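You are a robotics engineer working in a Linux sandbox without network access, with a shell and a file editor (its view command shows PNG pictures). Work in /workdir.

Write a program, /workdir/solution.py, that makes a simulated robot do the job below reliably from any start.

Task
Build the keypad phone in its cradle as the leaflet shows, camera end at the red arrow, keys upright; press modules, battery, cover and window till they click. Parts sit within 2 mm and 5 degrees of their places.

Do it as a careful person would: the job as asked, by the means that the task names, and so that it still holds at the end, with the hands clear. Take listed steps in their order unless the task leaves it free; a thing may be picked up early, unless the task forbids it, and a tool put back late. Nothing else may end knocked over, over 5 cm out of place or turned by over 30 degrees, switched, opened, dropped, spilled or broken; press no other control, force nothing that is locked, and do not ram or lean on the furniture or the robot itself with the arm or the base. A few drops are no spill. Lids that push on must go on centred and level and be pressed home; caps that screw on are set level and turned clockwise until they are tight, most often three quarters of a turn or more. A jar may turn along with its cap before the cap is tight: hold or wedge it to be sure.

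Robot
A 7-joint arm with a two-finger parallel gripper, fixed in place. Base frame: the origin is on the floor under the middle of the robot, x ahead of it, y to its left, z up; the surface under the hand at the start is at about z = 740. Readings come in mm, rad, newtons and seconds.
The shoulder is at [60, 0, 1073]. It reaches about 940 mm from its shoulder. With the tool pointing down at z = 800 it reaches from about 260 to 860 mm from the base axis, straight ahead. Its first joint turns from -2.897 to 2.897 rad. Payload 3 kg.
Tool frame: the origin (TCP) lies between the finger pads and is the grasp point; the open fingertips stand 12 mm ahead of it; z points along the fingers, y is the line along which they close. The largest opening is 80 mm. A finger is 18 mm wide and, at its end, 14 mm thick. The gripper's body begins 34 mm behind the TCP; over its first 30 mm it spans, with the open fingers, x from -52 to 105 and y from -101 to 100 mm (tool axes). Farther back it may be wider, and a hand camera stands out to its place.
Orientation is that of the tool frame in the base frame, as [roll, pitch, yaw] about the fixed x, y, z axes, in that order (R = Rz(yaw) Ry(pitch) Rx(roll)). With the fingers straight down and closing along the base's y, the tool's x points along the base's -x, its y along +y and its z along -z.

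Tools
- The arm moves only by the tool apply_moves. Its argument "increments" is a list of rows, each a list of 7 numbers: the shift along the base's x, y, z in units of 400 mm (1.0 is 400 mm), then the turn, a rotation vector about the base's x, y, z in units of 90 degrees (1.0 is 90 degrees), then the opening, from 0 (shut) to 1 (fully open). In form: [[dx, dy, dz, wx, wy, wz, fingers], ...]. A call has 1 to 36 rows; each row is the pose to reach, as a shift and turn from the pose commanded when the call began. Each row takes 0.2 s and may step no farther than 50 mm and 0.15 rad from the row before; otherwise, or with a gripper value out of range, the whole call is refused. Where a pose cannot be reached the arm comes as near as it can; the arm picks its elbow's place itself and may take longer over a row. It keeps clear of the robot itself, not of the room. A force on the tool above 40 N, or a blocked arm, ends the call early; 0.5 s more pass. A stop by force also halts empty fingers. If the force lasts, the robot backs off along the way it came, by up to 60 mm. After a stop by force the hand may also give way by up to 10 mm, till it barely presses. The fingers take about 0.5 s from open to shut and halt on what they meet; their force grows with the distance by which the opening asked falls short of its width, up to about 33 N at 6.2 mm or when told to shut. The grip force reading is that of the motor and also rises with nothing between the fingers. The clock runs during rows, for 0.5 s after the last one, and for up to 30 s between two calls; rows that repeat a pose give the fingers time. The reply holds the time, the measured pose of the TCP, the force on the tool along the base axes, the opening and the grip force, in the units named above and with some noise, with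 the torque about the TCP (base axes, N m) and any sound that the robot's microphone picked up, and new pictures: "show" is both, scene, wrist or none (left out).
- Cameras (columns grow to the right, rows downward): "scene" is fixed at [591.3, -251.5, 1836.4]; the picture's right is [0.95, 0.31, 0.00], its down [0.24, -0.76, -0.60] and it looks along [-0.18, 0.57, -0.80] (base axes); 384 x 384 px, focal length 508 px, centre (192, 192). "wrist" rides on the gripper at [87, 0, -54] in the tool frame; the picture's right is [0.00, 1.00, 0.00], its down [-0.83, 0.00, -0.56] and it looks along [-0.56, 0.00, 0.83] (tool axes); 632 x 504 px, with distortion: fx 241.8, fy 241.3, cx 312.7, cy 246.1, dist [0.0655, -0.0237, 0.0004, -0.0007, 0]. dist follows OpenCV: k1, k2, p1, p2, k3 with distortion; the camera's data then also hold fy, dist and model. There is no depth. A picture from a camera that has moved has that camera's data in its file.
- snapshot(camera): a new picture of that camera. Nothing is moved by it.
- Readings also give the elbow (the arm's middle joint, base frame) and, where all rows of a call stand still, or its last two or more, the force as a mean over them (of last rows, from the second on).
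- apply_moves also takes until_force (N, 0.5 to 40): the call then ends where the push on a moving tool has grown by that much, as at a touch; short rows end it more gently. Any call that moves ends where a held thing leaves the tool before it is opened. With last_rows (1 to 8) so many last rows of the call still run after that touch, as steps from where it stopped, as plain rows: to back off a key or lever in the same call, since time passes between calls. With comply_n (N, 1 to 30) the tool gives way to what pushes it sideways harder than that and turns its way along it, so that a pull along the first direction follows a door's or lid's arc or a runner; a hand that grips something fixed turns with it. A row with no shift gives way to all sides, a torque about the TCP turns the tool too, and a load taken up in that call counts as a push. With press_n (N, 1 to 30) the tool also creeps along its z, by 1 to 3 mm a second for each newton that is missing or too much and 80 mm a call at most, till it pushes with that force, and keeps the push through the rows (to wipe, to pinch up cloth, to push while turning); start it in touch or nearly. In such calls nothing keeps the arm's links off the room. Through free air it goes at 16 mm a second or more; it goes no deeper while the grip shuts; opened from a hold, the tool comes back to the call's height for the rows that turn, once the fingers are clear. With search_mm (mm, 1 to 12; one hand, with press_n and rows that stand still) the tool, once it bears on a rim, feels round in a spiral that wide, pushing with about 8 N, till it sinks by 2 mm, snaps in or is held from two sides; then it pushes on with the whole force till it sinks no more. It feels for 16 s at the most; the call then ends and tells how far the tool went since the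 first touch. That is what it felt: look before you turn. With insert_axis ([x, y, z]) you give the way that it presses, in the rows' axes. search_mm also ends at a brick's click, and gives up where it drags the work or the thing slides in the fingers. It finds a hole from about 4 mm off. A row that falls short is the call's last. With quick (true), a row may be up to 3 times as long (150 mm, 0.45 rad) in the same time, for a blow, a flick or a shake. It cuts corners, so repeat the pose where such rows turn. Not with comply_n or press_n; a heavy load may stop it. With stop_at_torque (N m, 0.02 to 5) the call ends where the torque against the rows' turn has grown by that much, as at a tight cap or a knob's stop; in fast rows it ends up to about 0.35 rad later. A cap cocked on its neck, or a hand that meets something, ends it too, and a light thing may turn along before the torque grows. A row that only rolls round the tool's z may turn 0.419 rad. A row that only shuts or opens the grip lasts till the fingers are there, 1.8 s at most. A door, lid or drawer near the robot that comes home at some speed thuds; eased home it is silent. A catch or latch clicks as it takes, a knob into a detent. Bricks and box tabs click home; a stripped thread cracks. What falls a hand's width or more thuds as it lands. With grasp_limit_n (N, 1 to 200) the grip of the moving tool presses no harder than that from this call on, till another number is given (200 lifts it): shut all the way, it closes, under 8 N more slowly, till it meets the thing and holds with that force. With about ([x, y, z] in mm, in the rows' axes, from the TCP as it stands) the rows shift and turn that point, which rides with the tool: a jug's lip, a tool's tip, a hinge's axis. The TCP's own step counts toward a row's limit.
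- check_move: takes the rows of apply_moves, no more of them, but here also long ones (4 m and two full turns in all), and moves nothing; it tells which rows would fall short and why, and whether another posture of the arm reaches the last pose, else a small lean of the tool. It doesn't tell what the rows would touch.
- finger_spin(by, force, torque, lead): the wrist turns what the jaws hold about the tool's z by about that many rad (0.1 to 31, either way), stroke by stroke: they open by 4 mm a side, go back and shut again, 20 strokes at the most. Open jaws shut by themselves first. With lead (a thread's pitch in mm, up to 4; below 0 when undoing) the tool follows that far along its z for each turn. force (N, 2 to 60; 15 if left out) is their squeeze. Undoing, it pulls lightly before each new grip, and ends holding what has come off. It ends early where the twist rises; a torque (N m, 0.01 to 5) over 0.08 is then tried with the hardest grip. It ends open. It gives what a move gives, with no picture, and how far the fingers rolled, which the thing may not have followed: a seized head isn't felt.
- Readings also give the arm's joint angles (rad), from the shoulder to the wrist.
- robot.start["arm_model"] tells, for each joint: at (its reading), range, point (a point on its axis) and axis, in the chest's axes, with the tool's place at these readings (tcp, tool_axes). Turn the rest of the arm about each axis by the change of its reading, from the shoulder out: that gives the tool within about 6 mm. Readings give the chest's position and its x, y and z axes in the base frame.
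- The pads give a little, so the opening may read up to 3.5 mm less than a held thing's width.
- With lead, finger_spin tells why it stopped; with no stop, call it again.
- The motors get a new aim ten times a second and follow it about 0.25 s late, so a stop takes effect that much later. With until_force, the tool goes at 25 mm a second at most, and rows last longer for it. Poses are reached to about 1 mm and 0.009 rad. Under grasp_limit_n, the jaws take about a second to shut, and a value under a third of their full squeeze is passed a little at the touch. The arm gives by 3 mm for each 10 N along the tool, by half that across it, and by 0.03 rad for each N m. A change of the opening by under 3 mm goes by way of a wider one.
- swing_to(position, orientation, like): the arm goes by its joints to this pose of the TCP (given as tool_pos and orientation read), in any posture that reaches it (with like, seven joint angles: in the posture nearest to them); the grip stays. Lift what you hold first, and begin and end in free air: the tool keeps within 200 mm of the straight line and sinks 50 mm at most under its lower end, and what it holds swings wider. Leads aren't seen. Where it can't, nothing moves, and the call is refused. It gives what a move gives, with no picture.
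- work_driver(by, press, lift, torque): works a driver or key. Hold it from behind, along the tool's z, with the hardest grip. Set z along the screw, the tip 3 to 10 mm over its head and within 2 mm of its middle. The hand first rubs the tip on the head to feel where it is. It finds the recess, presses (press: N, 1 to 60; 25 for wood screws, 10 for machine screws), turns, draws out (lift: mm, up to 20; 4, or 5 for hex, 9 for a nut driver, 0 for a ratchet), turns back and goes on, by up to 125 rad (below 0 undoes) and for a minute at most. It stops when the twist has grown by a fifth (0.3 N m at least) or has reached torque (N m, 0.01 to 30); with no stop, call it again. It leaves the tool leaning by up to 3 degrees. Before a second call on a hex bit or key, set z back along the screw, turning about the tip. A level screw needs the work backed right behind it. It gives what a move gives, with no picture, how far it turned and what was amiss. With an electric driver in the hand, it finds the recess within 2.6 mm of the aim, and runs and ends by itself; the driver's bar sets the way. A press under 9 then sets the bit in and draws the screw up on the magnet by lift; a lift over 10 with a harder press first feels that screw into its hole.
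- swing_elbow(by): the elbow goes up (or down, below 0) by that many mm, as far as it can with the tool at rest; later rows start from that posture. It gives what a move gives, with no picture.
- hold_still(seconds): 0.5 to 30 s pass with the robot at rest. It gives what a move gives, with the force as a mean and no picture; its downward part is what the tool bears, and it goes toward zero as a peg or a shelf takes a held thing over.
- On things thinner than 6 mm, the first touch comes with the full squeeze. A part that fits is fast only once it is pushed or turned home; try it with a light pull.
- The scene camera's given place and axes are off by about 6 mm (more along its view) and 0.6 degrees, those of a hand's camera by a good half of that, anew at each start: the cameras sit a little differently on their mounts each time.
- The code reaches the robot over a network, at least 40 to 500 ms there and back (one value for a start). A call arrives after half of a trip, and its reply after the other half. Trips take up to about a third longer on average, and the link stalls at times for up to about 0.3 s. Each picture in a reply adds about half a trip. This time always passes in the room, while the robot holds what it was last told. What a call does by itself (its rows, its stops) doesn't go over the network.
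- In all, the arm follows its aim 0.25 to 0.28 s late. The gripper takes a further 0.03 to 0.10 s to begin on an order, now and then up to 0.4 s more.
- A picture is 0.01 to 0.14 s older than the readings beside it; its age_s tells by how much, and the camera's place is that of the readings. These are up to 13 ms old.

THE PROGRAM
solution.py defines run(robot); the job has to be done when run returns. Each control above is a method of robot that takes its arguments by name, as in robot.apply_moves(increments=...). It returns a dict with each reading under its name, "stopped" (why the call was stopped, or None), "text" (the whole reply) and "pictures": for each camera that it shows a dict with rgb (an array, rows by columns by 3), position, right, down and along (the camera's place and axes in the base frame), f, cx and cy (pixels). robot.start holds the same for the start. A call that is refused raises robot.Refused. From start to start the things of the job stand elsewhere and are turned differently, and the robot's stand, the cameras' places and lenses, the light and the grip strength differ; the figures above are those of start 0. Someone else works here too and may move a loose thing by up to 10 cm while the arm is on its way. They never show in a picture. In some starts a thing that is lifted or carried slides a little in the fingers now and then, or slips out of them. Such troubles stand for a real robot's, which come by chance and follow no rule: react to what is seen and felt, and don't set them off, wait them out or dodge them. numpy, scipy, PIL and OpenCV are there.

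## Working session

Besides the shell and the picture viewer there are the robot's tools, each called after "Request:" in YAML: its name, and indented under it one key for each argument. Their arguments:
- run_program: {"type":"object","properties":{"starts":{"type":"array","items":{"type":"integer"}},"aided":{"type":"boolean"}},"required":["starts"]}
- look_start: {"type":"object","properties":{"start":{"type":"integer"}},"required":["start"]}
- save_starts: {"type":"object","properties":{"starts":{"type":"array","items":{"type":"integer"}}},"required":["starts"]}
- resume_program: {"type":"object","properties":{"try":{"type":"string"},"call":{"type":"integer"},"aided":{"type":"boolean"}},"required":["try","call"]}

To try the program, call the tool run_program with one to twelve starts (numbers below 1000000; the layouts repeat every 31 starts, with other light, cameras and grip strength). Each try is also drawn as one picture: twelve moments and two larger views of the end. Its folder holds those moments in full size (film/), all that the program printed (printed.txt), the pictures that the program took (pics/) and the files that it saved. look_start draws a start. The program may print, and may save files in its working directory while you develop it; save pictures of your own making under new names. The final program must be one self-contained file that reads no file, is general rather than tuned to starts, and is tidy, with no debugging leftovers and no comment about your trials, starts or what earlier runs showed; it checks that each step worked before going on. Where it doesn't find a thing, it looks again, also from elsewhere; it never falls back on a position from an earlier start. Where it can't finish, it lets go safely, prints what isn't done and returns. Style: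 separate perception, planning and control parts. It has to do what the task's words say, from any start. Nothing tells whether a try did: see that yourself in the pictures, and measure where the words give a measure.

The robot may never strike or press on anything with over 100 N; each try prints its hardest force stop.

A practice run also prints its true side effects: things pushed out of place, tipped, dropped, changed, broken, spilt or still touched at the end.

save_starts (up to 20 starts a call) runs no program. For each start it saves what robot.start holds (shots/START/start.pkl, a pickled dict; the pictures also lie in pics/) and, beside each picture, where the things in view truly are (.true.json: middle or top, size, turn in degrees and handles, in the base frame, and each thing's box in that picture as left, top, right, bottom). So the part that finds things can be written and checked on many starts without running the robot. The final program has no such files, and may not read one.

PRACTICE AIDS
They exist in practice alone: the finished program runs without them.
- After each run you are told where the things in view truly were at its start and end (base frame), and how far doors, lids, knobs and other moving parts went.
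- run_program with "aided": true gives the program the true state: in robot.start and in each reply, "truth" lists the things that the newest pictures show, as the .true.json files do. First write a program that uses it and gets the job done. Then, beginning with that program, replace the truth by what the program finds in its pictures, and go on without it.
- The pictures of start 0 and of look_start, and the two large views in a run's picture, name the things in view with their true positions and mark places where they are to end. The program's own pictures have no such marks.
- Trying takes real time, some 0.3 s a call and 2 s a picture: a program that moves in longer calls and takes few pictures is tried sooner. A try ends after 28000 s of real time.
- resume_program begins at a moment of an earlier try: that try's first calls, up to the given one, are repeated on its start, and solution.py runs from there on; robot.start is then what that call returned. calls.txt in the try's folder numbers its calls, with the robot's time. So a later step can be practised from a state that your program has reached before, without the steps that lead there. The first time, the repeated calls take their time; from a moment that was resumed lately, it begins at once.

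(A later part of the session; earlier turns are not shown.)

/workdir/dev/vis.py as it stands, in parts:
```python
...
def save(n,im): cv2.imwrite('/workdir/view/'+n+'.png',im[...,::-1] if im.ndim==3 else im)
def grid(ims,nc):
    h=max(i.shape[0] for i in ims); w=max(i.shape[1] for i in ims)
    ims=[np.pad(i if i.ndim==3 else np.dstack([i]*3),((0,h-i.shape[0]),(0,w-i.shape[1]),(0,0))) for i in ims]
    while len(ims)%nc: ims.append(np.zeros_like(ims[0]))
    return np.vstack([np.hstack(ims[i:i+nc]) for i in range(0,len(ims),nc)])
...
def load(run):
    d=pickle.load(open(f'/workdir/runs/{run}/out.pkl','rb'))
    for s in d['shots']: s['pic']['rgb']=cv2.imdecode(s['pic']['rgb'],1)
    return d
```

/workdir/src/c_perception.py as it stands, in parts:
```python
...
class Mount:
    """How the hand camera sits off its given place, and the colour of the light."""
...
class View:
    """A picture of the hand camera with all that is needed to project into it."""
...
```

```bash
cd /workdir && cat src/f_arm.py dev/debug.py dev/e1.py dev/lib.py dev/t10.py
```

```text
# ======================================================================================
# Control
# ======================================================================================

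class Arm:
    """The robot, moved by absolute poses of its tool."""

    def __init__(self, robot):
        self.robot, self.mount = robot, Mount()
        self.bias = np.zeros(3)
        self.opening = min(robot.start["finger_gap"], 80.0)
        self.clicks = 0
        self.read(robot.start)

    def read(self, reply):
        """Takes in a reply.  The tool's pose is kept in the frame in which the hand camera's place is given."""
        self.reply, self.gap, self.view = reply, reply["finger_gap"], None
        self.joints = np.array(reply["joint angles"])
        self.force = np.array(reply.get("mean force") or reply["contact_force"], float)
        self.clicks += "click" in reply["text"].lower()
        self.halted = bool(reply.get("stopped")) or "out of reach" in reply["text"]
        picture = (reply.get("pictures") or {}).get("wrist")
        if picture is None:
            self.tool = frame(reply["tool_pos"] + self.bias, Rotation.from_euler("xyz", reply["orientation"]).as_matrix())
        else:
            self.view = View(picture, self.gap, self.mount)
            self.tool, self.bias = self.view.tool, self.view.tool[:3, 3] - reply["tool_pos"]

    def rows_to(self, poses):
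        return [[*((pose[:3, 3] - self.tool[:3, 3]) / 400).tolist(),
                 *(turn_of(pose[:3, :3] @ self.tool[:3, :3].T) / (np.pi / 2)).tolist(),
                 float(np.clip(self.opening / 80, 0, 1))] for pose in poses]

    def move(self, *waypoints, step=40.0, turn=0.13, opening=None, rest=0, look=False, **options):
        """Goes through the waypoints in straight lines; tells whether nothing halted it."""
        if opening is not None:
            self.opening = opening
        poses, here = [], self.tool
        for there in waypoints or [here]:
            shift, spin = there[:3, 3] - here[:3, 3], turn_of(there[:3, :3] @ here[:3, :3].T)
            count = max(1, int(np.ceil(max(np.linalg.norm(shift) / step, np.linalg.norm(spin) / turn))))
            poses += [frame(here[:3, 3] + shift * k, frame(turn=spin * k)[:3, :3] @ here[:3, :3])
                      for k in np.arange(1, count + 1) / count]
            here = there
        poses += [here] * max(rest, look)
        while poses:
            batch, poses = poses[:36], poses[36:]
            shown = {"show": "wrist"} if look and not poses else {}
            self.read(self.robot.apply_moves(increments=self.rows_to(batch), **shown, **options))
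            if self.halted:
                return False
        return True

    def glide(self, *waypoints, step=4.0, **options):
        """Like move, but with the compliant controller, whose short steps land more exactly."""
        return self.move(*waypoints, step=step, comply_n=30, **options)

    def look(self, *waypoints, **options):
        self.move(*waypoints, look=True, **options)
        if self.view is None:
            self.move(look=True)
        return self.view

    def settle(self, target, tolerance=0.12, tries=5):
        """Brings the tool to rest on the target.  Tiny steps are not followed, so each try is a small hop."""
        for _ in range(tries):
            error = offset(self.tool, target)
            if np.hypot(*error[:2]) < tolerance and abs(error[2]) < 2 * tolerance and abs(error[5]) < tolerance / 40:
                return True
            above = self.tool[2, 3] - target[2, 3]
            self.glide(*([] if above > 1.5 else [raised(target, 2.0)]), target, rest=1)
        return False


import pickle, time
np.set_printoptions(precision=2,suppress=True,linewidth=160)
NAMES={'back shell':SHELL,'main board':BOARD,'number keypad':NUMBER_KEYS,'call keypad':CALL_KEYS,'charging port':PORT,'flat battery':BATTERY,'vibration motor':MOTOR,'loudspeaker':SPEAKER,'square camera':CAMERA,'display':DISPLAY,'earpiece':EARPIECE,'front cover':COVER,'screen window':WINDOW}
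def true_pose(t): return level([*t['centre'][:2],t['foot_top_z'][0]+(0 if t['tilt']==0 else 3)],deg(t['yaw']))
def six(v): return '[%.2f %.2f %.2f | %.1f %.1f %.1f]'%tuple(np.array(v)*[1,1,1,1e3,1e3,1e3])
def down(position,yaw,lean=0.0):
    x=heading(yaw); z=-UP
    return frame(position,np.column_stack([x,np.cross(z,x),z]))@frame(turn=(0,lean,0))
class Spy:
    def __init__(s,robot): s.r=robot; s.start=robot.start; s.n=0; s.T={}; s.note(robot.start); s.Refused=robot.Refused; s.verbose=False
    def note(s,r):
        for t in r.get('truth') or []: s.T[t['name']]=t
    def __getattr__(s,name):
        f=getattr(s.r,name)
        def call(**k):
            r=f(**k); s.n+=1; s.note(r)
            if name!='check_move':
                extra=[l for l in r['text'].split('\n') if not any(l.startswith(p) for p in ('time_s','tool_pos','orientation','contact_force','moment','finger_gap','gripper_force','joint','elbow','chest','mean force'))]
                extra=[l for l in extra if l.strip() and 'picture' not in l.lower()[:12] and '.png' not in l]
                if extra or r['stopped']: print('   #%d'%s.n,r['stopped'],' / '.join(extra)[:300])
            return r
        return call
def tr(robot,n):
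    t=robot.T[n]; return t['centre'],t['yaw'],t['tilt'],t['foot_top_z']
def run(robot):
    robot=Spy(robot); arm=Arm(robot); T=robot.T
    def over(c,h,head,lean):
        R=down((0,0,0),head+np.pi,deg(lean)); return arm.look(shifted(R,np.array([c[0],c[1],745+h])-carry(R,CAMERA_SEAT[:3,3])))
    cr=level((417.7,487.2,740),deg(-45)); head=deg(45)
    V=[over(carry(cr,(u,-30,0)),270,head,16) for u in (0,-210,210)]
    arm.mount.tint=np.median(V[0].rgb[485:495,250:380].reshape(-1,3),0); arm.mount.tint/=arm.mount.tint.mean()
    B={sh:Body(sh,true_pose(T[n]),(1,1,0.7 if T[n]['tilt']==0 else 3,*([0.002 if T[n]['tilt']==0 else 0.1]*2),0.02)) for n,sh in NAMES.items()}
    B[CRADLE]=Body(CRADLE,cr,(2,2,.7,.002,.002,.02))
    big=[B[s] for s in (SHELL,BOARD,WINDOW,CRADLE,SPEAKER,CALL_KEYS)]
    fit(big,V,(8,6,4,3,2),calibrate=True); print(six(offset(arm.mount.error,np.eye(4))))
    for a in (90,0,-90):
        P=down(carry(cr,(0,0,110)),head+np.pi+deg(a)); V.append(arm.look(P@frame((-60,0,0))))
    fit(big,V,(4,3,2),calibrate=True); fit(list(B.values()),V,(3,2,1.5),calibrate=True); print(six(offset(arm.mount.error,np.eye(4))))
    print({s.name:(round(b.match,2),round(b.pose[2,3],2)) for s,b in B.items()})
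    cr=B[CRADLE].pose
    # touch
    P=down(carry(cr,(0,0,12+TIP+4)),head+np.pi); arm.move(raised(P,20),P,opening=10,rest=2); f0=arm.force.copy()
    for dz in (-2,-3.5,-4.5,-5.5,-6.5):
        arm.move(raised(P,dz),step=1,rest=3); print('touch',carry(inverse(cr),arm.tool[:3,3])-(0,0,24),arm.force-f0)
    arm.move(raised(P,30))
    def grip_pose(x,y,tip,phi): return down((x,y,tip+TIP),deg(phi))
    def study(b,G,opening,extra=(),hover=8):
        t=b.pose@G
        A=arm.look(raised(arm.tool,max(0,t[2,3]+25-arm.tool[2,3])),raised(t@frame((-65,0,0)),25),opening=opening)
        b.spread=np.array(LYING) if tilt_of(b.pose)<0.01 else np.array(LOOSE); b.prior=b.pose; fit([b],[A],(4,3,2))
        t=b.pose@G
        Bv=arm.look(raised(t,25),raised(t,hover)); fit([b],[A,Bv],(3,2,1.5))
        return A,Bv
    def pick(sh,G,width,force=15):
        b=B[sh]; study(b,G,width+6); print('pick',sh.name,b.pose[:3,3],round(b.match,2))
        t=b.pose@G; arm.glide(raised(t,4)); arm.glide(t,rest=2); print('  at',six(offset(arm.tool,t)),arm.force)
        arm.move(opening=0,grasp_limit_n=force,rest=6); print('  shut',arm.gap,arm.reply['gripper_force'],arm.force,six(offset(arm.tool,t)))
        held=inverse(arm.tool)@b.pose
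        v=arm.look(raised(arm.tool,20),step=8)
        h=Body(sh,v.tool@held,(1,1,.15,.02,.02,.05)); fit([h],[v],(3,2,1.5)); print('  held',six(offset(h.pose,v.tool@held)),round(h.match,2),arm.gap)
        return inverse(v.tool)@h.pose
    def place(sh,held,base,seat,width,above,fixed=()):
        t=base.pose@seat@inverse(held)
        A=arm.look(raised(arm.tool,max(0,t[2,3]+25-arm.tool[2,3])),raised(t@frame((-65,0,0)),25),step=25)
        base.prior=base.pose; base.spread=np.array((2,2,1,.005,.005,.02))
        blk=lambda v:[sh.box(v.tool@held,.5)]
        A.blockers+=blk(A); fit([base],[A],(4,3,2))
        t=base.pose@seat@inverse(held)
        v=arm.look(raised(t,25),raised(t,10),step=25)
        h=Body(sh,v.tool@held,(1,1,.15,.02,.02,.05)); fit([h],[v],(3,2,1.5)); print('  held',six(offset(h.pose,v.tool@held)),round(h.match,2),arm.gap)
        held=inverse(v.tool)@h.pose
        v.blockers+=blk(v); fit([base],[A,v],(3,2,1.5)); print('  base',base.pose[:3,3],round(base.match,2))
        t=base.pose@seat@inverse(held)
        arm.glide(raised(t,6),rest=2); f0=arm.force.copy()
        ok=arm.settle(raised(t,max(above,2.3))); print('  hover',ok,six(offset(arm.tool@held,base.pose@seat)),arm.force-f0)
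        if above<2:
            arm.glide(raised(t,above),step=.7,rest=3); print('  down',six(offset(arm.tool@held,base.pose@seat)),arm.force-f0)
        arm.move(opening=width+3,rest=3); print('  open',arm.gap,arm.force-f0)
        Bv=arm.look(raised(arm.tool,10),step=4); A=arm.look(raised(t,25),raised(t@frame((-65,0,0)),25))
        b=Body(sh,base.pose@seat,(2,2,2,.2,.2,.1)); fit([b],[A,Bv],(3,2,1.5)); print('  lies',six(offset(b.pose,base.pose@seat)),round(b.match,2),tr(robot,[k for k,s in NAMES.items() if s is sh][0]))
        B[sh]=b
    def press(sh,base,seat,P):
        t=base.pose@P; arm.move(raised(t,15),raised(t,3),opening=0,rest=4); f0=arm.force.copy()
        for dz in (0,-1,-2,-3,-4.5,-6,-7.5):
            arm.move(raised(t,dz),step=.7,rest=3); print('  press',dz,carry(inverse(t),arm.tool[:3,3]),arm.force-f0,arm.clicks)
        Bv=arm.look(raised(t,10),step=4,opening=30); A=arm.look(raised(t,25),raised(t@frame((-65,0,0)),25))
        b=Body(sh,base.pose@seat,(2,2,2,.2,.2,.1)); fit([b,base],[A,Bv],(3,2,1.5)); print('  lies',six(offset(b.pose,base.pose@seat)),round(b.match,2))
    held=pick(SHELL,grip_pose(0,0,3,270),56,25); place(SHELL,held,B[CRADLE],frame((0,0,12)),56,-.3)
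    print('CALL',robot.n)
    S=B[SHELL]
    held=pick(CAMERA,grip_pose(0,-8,2.5,270),12); place(CAMERA,held,S,frame((0,49,1.2)),12,-.3); press(CAMERA,S,frame((0,49,1.2)),grip_pose(0,42,6.2,270))
    print('CALL',robot.n)
    held=pick(PORT,grip_pose(0,0,3.7,270),28); place(PORT,held,S,frame((0,-53,1.2)),28,3.4); press(PORT,S,frame((0,-53,1.2)),grip_pose(0,-48,6.2,270))
    pickle.dump((arm.mount.error,arm.mount.tint,{s.name:b.pose for s,b in B.items()}),open('state.pkl','wb'))
import glob,sys,pickle
sys.path.insert(0,'/workdir/dev')
for f in sorted(glob.glob('/workdir/src/[a-z]_*.py')): exec(compile(open(f).read(),f,'exec'))
import vis
from vis import save,grid,load
np.set_printoptions(precision=2,suppress=True,linewidth=160)
NAMES={'back shell':SHELL,'main board':BOARD,'number keypad':NUMBER_KEYS,'call keypad':CALL_KEYS,'charging port':PORT,'flat battery':BATTERY,'vibration motor':MOTOR,'loudspeaker':SPEAKER,'square camera':CAMERA,'display':DISPLAY,'earpiece':EARPIECE,'front cover':COVER,'screen window':WINDOW}
def true_pose(t): return level([*t['centre'][:2],t['foot_top_z'][0]+(0 if t['tilt']==0 else 3)],deg(t['yaw']))
def overlay(view,bodies,zoom=4,pad=12,size=None,reach=1.5,blockers=()):
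    px=np.vstack([view.project(box_corners(b.shape.box(b.pose))) for b in bodies])
    lo=np.maximum(px.min(0)-pad,0).astype(int); hi=np.minimum(px.max(0)+pad,(632,504)).astype(int)
    if (hi-lo).min()<4: return np.zeros((10,10,3),np.uint8)
    if size: zoom=size/max(hi-lo)
    im=cv2.resize(view.rgb[lo[1]:hi[1],lo[0]:hi[0]],None,fx=zoom,fy=zoom,interpolation=cv2.INTER_CUBIC)
    for b in bodies:
        e=find_edges(view,b,reach,blockers)
        if not e.expected: continue
        err,_,w=edge_errors(view,b,e)
        for q,er,wt in zip(view.project(w),err,e.weight):
            c=(255,0,255) if wt==0 else (0,255,255) if abs(er)<0.7 else (255,0,0)
            cv2.circle(im,tuple(((q-lo+0.5)*zoom-0.5).round().astype(int).tolist()),1,c,-1)
    return im
def flat(view,pose,z,w,h,s):
    u=(np.arange(int(w*s))-(int(w*s)-1)/2)/s; v=-(np.arange(int(h*s))-(int(h*s)-1)/2)/s
    P=carry(pose,np.stack(np.broadcast_arrays(u[None,:],v[:,None],z),-1))
    q=view.project(P).astype(np.float32)
    return cv2.remap(view.rgb,q[...,0],q[...,1],cv2.INTER_CUBIC)
from lib import *
import time
F=pickle.load(open('/workdir/dev/fits.pkl','rb'))
R={}
for run,(err,tint,poses) in F.items():
    d=load(run); m=Mount(); m.tint=tint
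    V=[View(s['pic'],s['gap'],m) for s in d['shots'][:4]]
    t=time.time()
    c=candidates(V[0],CRADLE,np.r_[V[0].camera[:2,3],740],330,LYING); print(run,tint,'cradle',[(round(b.rating,2),b.pose[:2,3].round(),round(np.degrees(yaw_of(b.pose)))) for b in c],d['mid'][:2].round())
    for n,sh in NAMES.items():
        z=744 if sh in(SHELL,COVER) else 754
        C=[]
        for v in V[1:]: C+=[(b.rating,b.pose) for b in candidates(v,sh,np.r_[v.camera[:2,3],z],230,LOOSE if z<750 else LYING)]
        good=[(s,p) for s,p in C if np.linalg.norm(p[:2,3]-poses[n][:2,3])<14]; bad=[(s,p) for s,p in C if np.linalg.norm(p[:2,3]-poses[n][:2,3])>=14]
        g=max(good,key=lambda x:x[0]) if good else (0,np.eye(4)); b=max(bad,key=lambda x:x[0]) if bad else (0,np.eye(4))
        near=min(poses,key=lambda k:np.linalg.norm(poses[k][:2,3]-b[1][:2,3]))
        dy=wrap((yaw_of(g[1])-yaw_of(poses[n]))*sh.symmetry)/sh.symmetry
        R.setdefault(n,[]).append('%.2f/%.2f %4.0f %s'%(g[0],b[0],np.degrees(dy),near[-5:] if np.linalg.norm(poses[near][:2,3]-b[1][:2,3])<60 else '  -  '))
    print(time.time()-t)
for n,r in R.items(): print('%16s'%n,' | '.join(r))
```

View /workdir/start0/pics/000_scene.png

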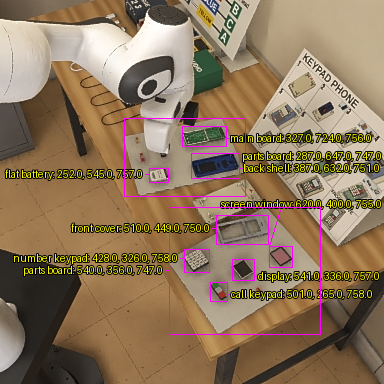

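```bash
cd /workdir && ls view | head -80; ls runs/011_start10 runs/011_start10/*/ | head -60; cat runs/011_start10/printed.txt | cut -c1-200 | head -90; cat dev/vis.py
```

```text
a.png
b.png
fing.png
leaf.png
leafz.png
raw.png
scenes0.png
scenes1.png
small.png
runs/011_start10:
calls.txt
film
film.png
pics
printed.txt
solution.py
state.pkl

runs/011_start10/film/:
00_0s.png
01_16s.png
02_32s.png
03_51s.png
04_63s.png
05_76s.png
06_88s.png
07_101s.png
08_114s.png
09_144s.png
10_167s.png
11_184s.png

runs/011_start10/pics/:
000_scene.json
000_scene.png
000_wrist.json
000_wrist.png
001_wrist.json
001_wrist.png
002_wrist.json
002_wrist.png
003_wrist.json
003_wrist.png
005_wrist.json
005_wrist.png
006_wrist.json
006_wrist.png
008_wrist.json
008_wrist.png
018_wrist.json
018_wrist.png
020_wrist.json
020_wrist.png
025_wrist.json
025_wrist.png
026_wrist.json
026_wrist.png
027_wrist.json
027_wrist.png
039_wrist.json
039_wrist.png
040_wrist.json
040_wrist.png
041_wrist.json
041_wrist.png
043_wrist.json
043_wrist.png
048_wrist.json
048_wrist.png
[0.69 1.52 7.61 | 0.7 0.5 5.7]
[-0.19 1.77 7.06 | 1.2 0.5 6.0]
{'back shell': (np.float64(0.83), np.float64(746.76)), 'main board': (np.float64(0.93), np.float64(754.74)), 'number keypad': (np.float64(0.98), np.float64(754.0)), 'call keypad': (np.float64(0.97), n
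touch [-0.2   0.5   1.23] [-0.42 -0.26  0.13]
touch [-0.62  0.92  0.03] [0.88 0.06 1.98]
touch [-0.41  0.43  0.13] [0.99 1.81 2.9 ]
touch [-0.48 -0.07  0.33] [-1.43  0.19  7.53]
touch [-0.48 -0.07  0.33] [-0.3   1.1  12.51]
pick back shell [359.84 577.31 746.31] 0.92
  at [0.71 -0.67 -0.36 | -1.1 2.5 -2.3] [-0.01 -0.16 -0.04]
  shut 55.1 22.3 [ 0.01 -0.04  0.  ] [0.71 -0.67 -0.46 | -1.1 2.5 -2.3]
  held [0.70 -0.00 0.21 | -3.5 -1.1 -0.5] 0.84 55.1
  held [-0.09 0.12 -0.09 | 2.8 -1.3 -1.4] 0.87 55.1
  base [417.65 487.37 739.86] 0.94
  hover False [-0.03 -0.05 2.27 | 0.5 -3.5 -6.7] [-0.77 -1.09 -0.35]
  down [0.02 0.13 1.47 | 3.5 1.7 2.3] [0.19 0.02 2.5 ]
  open 59.0 [-0.52  0.26  0.87]
  lies [0.04 0.01 1.55 | -0.8 3.0 2.8] 0.92 ([417.0, 488.0, 758.0], -45.0, 0, [752.0, 765.0])
CALL 31
pick camera [166.13 591.65 754.  ] 0.86
  at [0.59 -0.29 -0.66 | 4.3 -0.4 4.8] [ 0.07 -0.11 -0.02]
  shut 11.0 14.6 [-0.11  0.02 -0.06] [0.52 -0.22 -0.56 | 2.3 -0.4 4.8]
  held [0.28 -0.05 -0.01 | -12.6 1.9 -1.5] 1.0 11.0
  held [0.03 0.10 0.01 | 5.0 -4.0 5.3] 1.0 11.0
  base [417.59 487.18 753.56] 0.87
  hover False [0.21 -0.16 2.27 | 4.1 -1.0 1.0] [ 0.52  0.   -0.22]
  down [0.21 -0.16 0.37 | 4.1 -1.0 1.0] [0.52 0.28 1.5 ]
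  open 15.2 [ 0.08  0.18 -0.15]
  lies [0.05 0.24 1.06 | -7.1 5.6 -10.1] 1.0 ([452.0, 522.0, 758.0], -45.0, 0, [755.0, 760.0])
  press 0 [-0.03  1.01 -1.08] [-0.22  0.03  0.01] 0
   #52 None heard: snap
  press -1 [-0.03  1.01  0.82] [0.19 0.11 0.46] 0
  press -2 [-0.6   0.16  0.62] [-1.68  0.31  4.19] 0
  press -3 [-0.6   0.16  0.72] [-3.01  0.74  6.26] 0
  press -4.5 [-0.6   0.31  0.92] [-2.89 -0.02 13.27] 0
  press -6 [-0.6   0.16  1.12] [-4.77 -1.63 22.86] 0
  press -7.5 [-0.81  0.24  1.52] [-9.39 -7.75 37.22] 0
   #58 stopped in row 2: the force on the tool passed its limit at 47 N (the readings are from after the stop); the commanded pose is now the measured one stops so far: 1, the hardest at 47 N / stoppe
   #59 None heard: pop / stops so far: 1, the hardest at 47 N
  lies [-0.02 -1.28 -0.02 | -118.8 6.9 5.1] 0.45
CALL 59
   #60 None stops so far: 1, the hardest at 47 N
   #61 None stops so far: 1, the hardest at 47 N
pick charging port [169.43 498.75 756.  ] 0.33
   #62 None stops so far: 1, the hardest at 47 N
   #63 None stops so far: 1, the hardest at 47 N
  at [-0.82 0.49 -3.04 | -7.7 -4.1 1.5] [-0.01 -0.21  6.27]
   #64 None stops so far: 1, the hardest at 47 N
  shut 14.5 12.3 [0.26 0.1  2.9 ] [-0.21 -0.18 -1.14 | -5.7 -4.1 1.5]
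   #65 None stops so far: 1, the hardest at 47 N
  held [0.22 -0.90 -0.03 | -0.5 2.7 -9.3] 0.52 14.5
   #66 None stops so far: 1, the hardest at 47 N
   #67 None stops so far: 1, the hardest at 47 N
  held [-0.00 -0.01 -0.00 | -0.0 1.1 -4.8] 0.45 14.5
  base [417.62 485.26 752.92] 0.09
   #68 None stops so far: 1, the hardest at 47 N
   #69 None stops so far: 1, the hardest at 47 N
   #70 None stops so far: 1, the hardest at 47 N
   #71 None stops so far: 1, the hardest at 47 N
   #72 None stops so far: 1, the hardest at 47 N
   #73 None stops so far: 1, the hardest at 47 N
  hover False [-0.11 0.31 3.70 | -0.9 6.6 -0.5] [-0.03  0.06  0.28]
   #74 None stops so far: 1, the hardest at 47 N
  open 25.9 [-0.06  0.1   0.99]
   #75 None stops so far: 1, the hardest at 47 N
   #76 None stops so far: 1, the hardest at 47 N
  lies [0.38 0.28 -0.41 | -17.6 5.9 23.3] 0.15 ([178.0, 503.0, 749.0], -47.0, 90, [745.0, 754.0])
   #77 None stops so far: 1, the hardest at 47 N
   #78 None stops so far: 1, the hardest at 47 N
  press 0 [-0.49  0.67 -0.89] [ 1.22 -0.99  5.13] 0
   #79 None stops so far: 1, the hardest at 47 N
  press -1 [-0.71  1.02 -0.79] [ 0.3  -2.14  9.25] 0
   #80 None stops so far: 1, the hardest at 47 N
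  press -2 [-0.49  0.95 -0.79] [ 1.84  2.47 12.08] 0
   #81 None stops so far: 1, the hardest at 47 N
  press -3 [-0.77  0.81 -0.49] [-2.26 -0.29 20.98] 0
   #82 None stops so far: 1, the hardest at 47 N
  press -4.5 [-1.06  0.67 -0.49] [-2.15 -1.02 31.16] 0
   #83 stopped in row 7: the force on the tool passed its limit at 41 N (the readings are from after the stop); the commanded pose is now the measured one stops so far: 2, the hardest at 47 N / stoppe
  press -6 [-1.2   0.81 -0.99] [-0.65 -1.72  4.31] 0
   #84 None stops so far: 2, the hardest at 47 N
  press -7.5 [-2.33  0.95 -0.48] [-2.78 -2.13 21.41] 0
   #85 stopped in row 2: the force on the tool passed its limit at 45 N (the readings are from after the stop); the commanded pose is now the measured one stops so far: 3, the hardest at 47 N / stoppe
   #86 None stops so far: 3, the hardest at 47 N
  lies [0.69 1.44 -0.41 | -4.6 -14.3 1.3] 0.1
import numpy as np, cv2, pickle
def project(pic,P):
    P=np.asarray(P,float)-np.asarray(pic['position'])
    z=P@np.asarray(pic['along']); x=P@np.asarray(pic['right'])/z; y=P@np.asarray(pic['down'])/z
    if 'dist' in pic:
        k1,k2,p1,p2,k3=pic['dist']; r2=x*x+y*y; k=1+k1*r2+k2*r2*r2+k3*r2**3
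        x,y=x*k+2*p1*x*y+p2*(r2+2*x*x), y*k+p1*(r2+2*y*y)+2*p2*x*y
        bad=(z<=0)|(r2>3.2); x=np.where(bad,1e3,x)
    return np.stack([pic['cx']+pic['f']*x,pic['cy']+pic.get('fy',pic['f'])*y],-1)
def ortho(pic,c,ex,ey,w,h,s,interp=cv2.INTER_CUBIC):
    """w,h in mm, s px/mm; ey up"""
    u=(np.arange(int(w*s))-(int(w*s)-1)/2)/s; v=-(np.arange(int(h*s))-(int(h*s)-1)/2)/s
    P=np.asarray(c)+u[None,:,None]*np.asarray(ex)+v[:,None,None]*np.asarray(ey)
    q=project(pic,P).astype(np.float32)
    return cv2.remap(pic['rgb'],q[...,0],q[...,1],interp)
def axes(deg):
    y=np.radians(deg); return np.array([np.cos(y),np.sin(y),0]),np.array([-np.sin(y),np.cos(y),0])
def save(n,im): cv2.imwrite('/workdir/view/'+n+'.png',im[...,::-1] if im.ndim==3 else im)
def grid(ims,nc):
    h=max(i.shape[0] for i in ims); w=max(i.shape[1] for i in ims)
    ims=[np.pad(i if i.ndim==3 else np.dstack([i]*3),((0,h-i.shape[0]),(0,w-i.shape[1]),(0,0))) for i in ims]
    while len(ims)%nc: ims.append(np.zeros_like(ims[0]))
    return np.vstack([np.hstack(ims[i:i+nc]) for i in range(0,len(ims),nc)])
from scipy.spatial.transform import Rotation as Rot
def corrected(p,x):
    R0=np.column_stack([p[k] for k in('right','down','along')]); q=dict(p)
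    R=R0@Rot.from_rotvec(x[3:6]).as_matrix()
    q['position']=p['position']+R0@np.asarray(x[:3]); q['right'],q['down'],q['along']=R.T
    return q
X10=[-0.2471, 1.1939, 7.7411, 0.0001, 0.0008, 0.0062]
def ruled(im,w,h,s,step=10):
    im=np.ascontiguousarray(im)
    H,W=im.shape[:2]
    for x in np.arange(-int(w/2/step)*step,w/2,step):
        u=int(round((W-1)/2+x*s)); cv2.line(im,(u,0),(u,8),(255,0,255),1); cv2.putText(im,'%g'%x,(u-8,20),0,0.35,(255,0,255),1)
        for y in np.arange(-int(h/2/step)*step,h/2,step):
            v=int(round((H-1)/2-y*s)); cv2.circle(im,(u,v),1,(255,0,255),-1)
    for y in np.arange(-int(h/2/step)*step,h/2,step):
        v=int(round((H-1)/2-y*s)); cv2.putText(im,'%g'%y,(2,v+4),0,0.35,(255,0,255),1)
    return im
def avg(pics,c,yaw,w,h,s,gain=1,cut=320):
    ex,ey=axes(yaw); ims=[]
    for p in pics:
        p=dict(p); im=p['rgb'].astype(np.float32).copy(); im[cut:]=np.nan; p['rgb']=im
        a=ortho(p,c,ex,ey,w,h,s,cv2.INTER_LINEAR); a[a.sum(2)==0]=np.nan; ims.append(a)
    import warnings
    with warnings.catch_warnings():
        warnings.simplefilter('ignore')
        return ruled(np.clip(np.nan_to_num(np.nanmedian(ims,0))*gain,0,255).astype(np.uint8),w,h,s)
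def load(run):
    d=pickle.load(open(f'/workdir/runs/{run}/out.pkl','rb'))
    for s in d['shots']: s['pic']['rgb']=cv2.imdecode(s['pic']['rgb'],1)
    return d
```

```bash
cd /workdir && cat > dev/t15.py <<'E'
from lib import *
F=pickle.load(open('/workdir/dev/fits.pkl','rb'))
print(F.keys())
d=load('010_start10'); print(len(d['shots']),d.keys())
err,tint,poses=F['010_start10']
m=Mount(); m.tint=tint; m.error=err
V=[View(s['pic'],s['gap'],m) for s in d['shots']]
save('a',grid([v.rgb for v in V[:4]],2))
d=load('009_start10'); print(len(d['shots']),d.keys())
E
cd dev && python t15.py
```

```text
dict_keys(['010_start10', '010_start0', '010_start4', '010_start7', '010_start18', '010_start29'])
37 dict_keys(['shots', 'truth', 'mid'])Traceback (most recent call last):
  File "/workdir/dev/t15.py", line 9, in <module>
    d=load('009_start10'); print(len(d['shots']),d.keys())
  File "/workdir/dev/vis.py", line 52, in load
    for s in d['shots']: s['pic']['rgb']=cv2.imdecode(s['pic']['rgb'],1)
             ~^^^^^^^^^
TypeError: list indices must be integers or slices, not str
```

View /workdir/view/a.png

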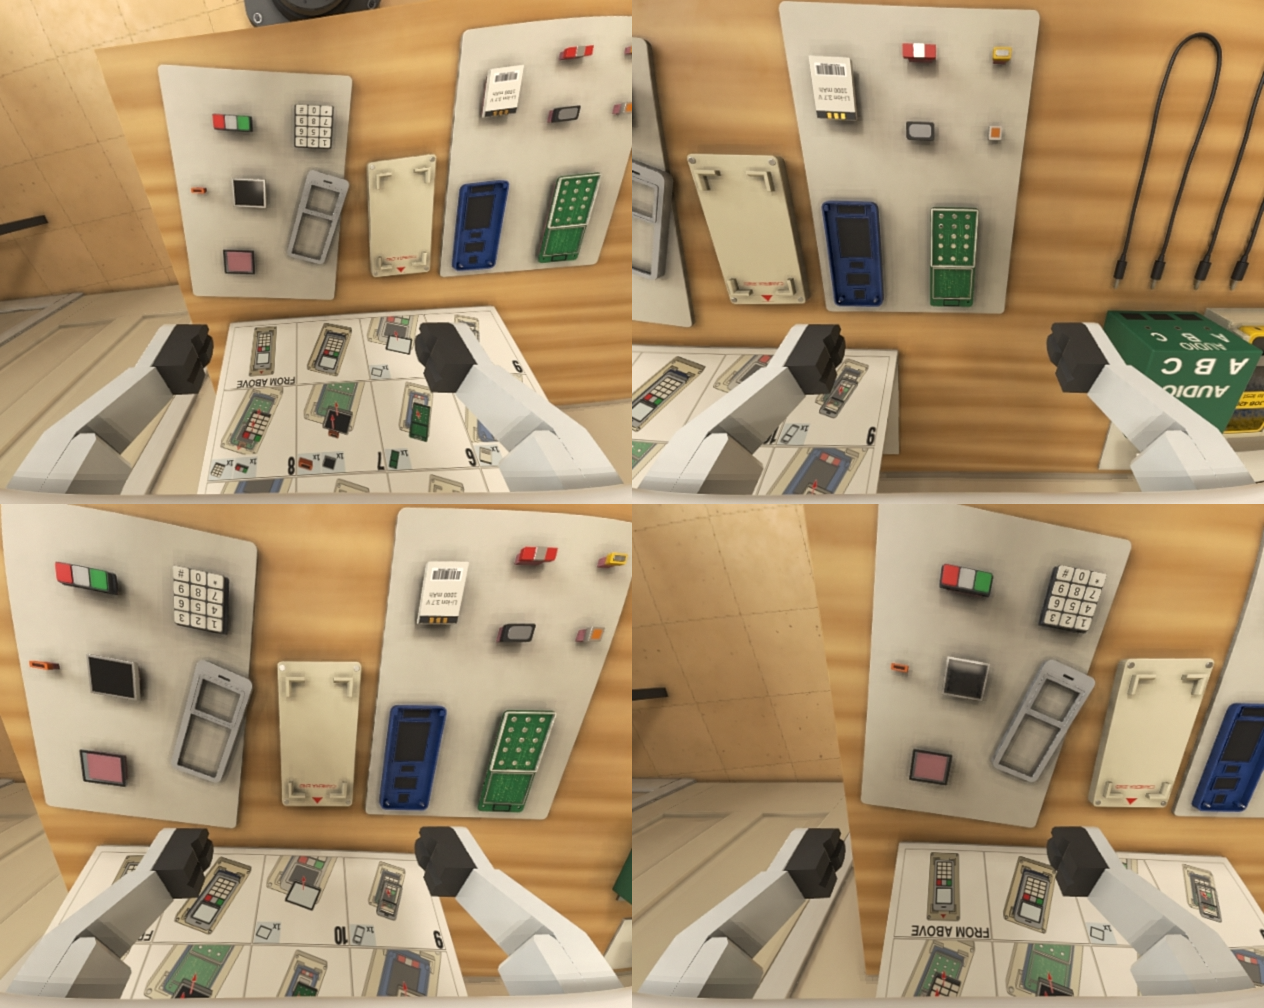

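```bash
cd /workdir && cat dev/e2.py dev/e3.py; head -50 runs/013_start10/printed.txt | cut -c1-180; head -30 runs/012_start10/printed.txt | cut -c1-180; head -20 runs/011_start10/calls.txt | cut -c1-250
```

```text
def run(robot):
    arm=Arm(robot); rng=np.random.default_rng(0); out=[]
    P=down((425,480,850),deg(-136)); arm.move(P,rest=2)
    def rec(tag,d,r): out.append((tag,np.array(d),r['tool_pos'],r['orientation'],r['joint angles'],r['time_s']))
    rec('start',np.zeros(6),arm.reply)
    def step(tag,d,n=1,rest=0,**k):
        row=np.r_[np.array(d[:3])/400,np.array(d[3:])/(np.pi/2)]
        rows=[[*(row*(i+1)/n).tolist(),1] for i in range(n)]; rows+=[rows[-1]]*rest
        rec(tag,d,robot.apply_moves(increments=rows,**k))
    for tag,k in (('plain',{}),('comply',dict(comply_n=30))):
        for ax in range(3):
            for sg in (1,-1):
                for i in range(14): step(tag+' ramp%d'%ax,np.eye(6)[ax]*.25*sg,**k)
        for i in range(30):
            d=np.r_[rng.uniform(-3,3,3),0,0,0]; step(tag+' rand',d,rest=1,**k); step(tag+' rand',-d,rest=1,**k)
        for i in range(10):
            step(tag+' hop',[0,0,4,0,0,0],n=2,**k); step(tag+' hop',[0,0,-4,0,0,0],n=2,**k)
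    p=np.array(out[-1][2]); o=out[-1][3]
    for i in range(30):
        d=rng.uniform(-1.5,1.5,3)
        try: rec('swing',np.r_[p+d,o],robot.swing_to(position=(p+d).tolist(),orientation=list(o),like=list(out[-1][4])))
        except robot.Refused as e: print(e); break
    pickle.dump(out,open('out.pkl','wb'))
def run(robot):
    arm=Arm(robot); rng=np.random.default_rng(0); out=[]
    P=down((425,480,850),deg(-136)); arm.move(P,rest=2)
    def rec(tag,d,r): out.append((tag,np.array(d),np.array(r['tool_pos']),r['orientation'],r['joint angles'],r['time_s'])); return np.array(r['tool_pos'])
    rec('start',np.zeros((1,3)),arm.reply)
    def step(tag,ds,**k):
        rows=[[*(np.array(d)/400).tolist(),0,0,0,1] for d in ds]
        return rec(tag,ds,robot.apply_moves(increments=rows,comply_n=30,**k))
    mode=int(robot.start['tool_pos'][0]*10)%1000
    print(robot.start['tool_pos'])
    if abs(robot.start['tool_pos'][0]-331.6)<.5:
        for i in range(60):
            a=i%2; d=np.eye(3)[a]*rng.uniform(-3,3); step('single',[d]); step('single',[-d])
        for amp in (1.25,2.5,4):
          for a in (0,1):
            for sg in (1,-1):
              for i in range(6): step('blip %g %d %d'%(amp,a,sg),[np.eye(3)[a]*amp*sg,np.zeros(3)])
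    else:
        p=step('init',[(1,1,1)]); p0=p.copy()
        for trial in range(16):
            T=p0+np.r_[rng.uniform(-2,2,2),0]; kind=trial%2; n=0
            p=step('go',[T-p])
            while n<14 and np.hypot(*(T-p)[:2])>0.15:
                n+=1; e=T-p; bad=np.abs(e)>0.1; bad[2]=False
                d=e/(1+n*.5)*(bad if kind else np.array([1,1,0]))
                ex=rng.choice([-1,1],3)*rng.uniform(1.3,2.5,3)*(bad if kind else 1)
                p=step('try',[ex,d])
            e=T-p; p=step('down',[(0,0,-.7),(0,0,-1.4),(0,0,-2.1)]); print(kind,n,e,T-p); p=step('up',[(0,0,2.1)])
    pickle.dump(out,open('out.pkl','wb'))
[360.5, 428.2, 1068.9]
0 14 [-0.15  0.38 -0.1 ] [-0.05 -0.02  2.1 ]
1 1 [ 0.09 -0.   -0.3 ] [0.09 0.2  2.  ]
0 5 [ 0.06  0.12 -0.1 ] [-0.34 -0.28  2.6 ]
1 5 [-0.1   0.09  0.2 ] [-0.1   0.09  2.4 ]
0 14 [0.02 0.26 0.2 ] [0.02 0.36 2.5 ]
1 0 [-0.12 -0.06  0.3 ] [-0.02  0.14  2.5 ]
0 6 [ 0.05  0.01 -0.6 ] [0.15 0.01 2.1 ]
1 6 [ 0.09 -0.05 -0.1 ] [ 0.29 -0.25  2.2 ]
0 9 [ 0.02 -0.05  0.1 ] [-0.38  0.05  2.4 ]
1 13 [-0.12  0.08  0.1 ] [-0.02  0.08  2.2 ]
0 10 [ 0.07  0.09 -0.5 ] [-0.13 -0.01  2.1 ]
1 4 [ 0.09 -0.05  0.1 ] [-0.01 -0.15  2.8 ]
0 8 [ 0.01 -0.15  0.7 ] [-0.19  0.15  2.6 ]
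1 10 [ 0.   -0.05 -0.6 ] [ 0.2  -0.25  1.8 ]
0 0 [0.   0.07 0.9 ] [-0.2   0.07  2.7 ]
1 10 [-0.05 -0.05  0.1 ] [0.15 0.45 2.4 ]
1 2.3 s apply_moves
2 4.6 s apply_moves
3 7.9 s apply_moves
4 12.2 s apply_moves
5 15.8 s apply_moves
6 19.4 s apply_moves
7 25.7 s apply_moves
8 28.2 s apply_moves
9 29.7 s apply_moves
10 31.4 s apply_moves
11 33.1 s apply_moves
12 35.0 s apply_moves
13 36.1 s apply_moves
14 38.4 s apply_moves
15 40.2 s apply_moves
16 41.6 s apply_moves
17 42.9 s apply_moves
18 45.4 s apply_moves
19 46.9 s apply_moves
20 49.2 s apply_moves
```

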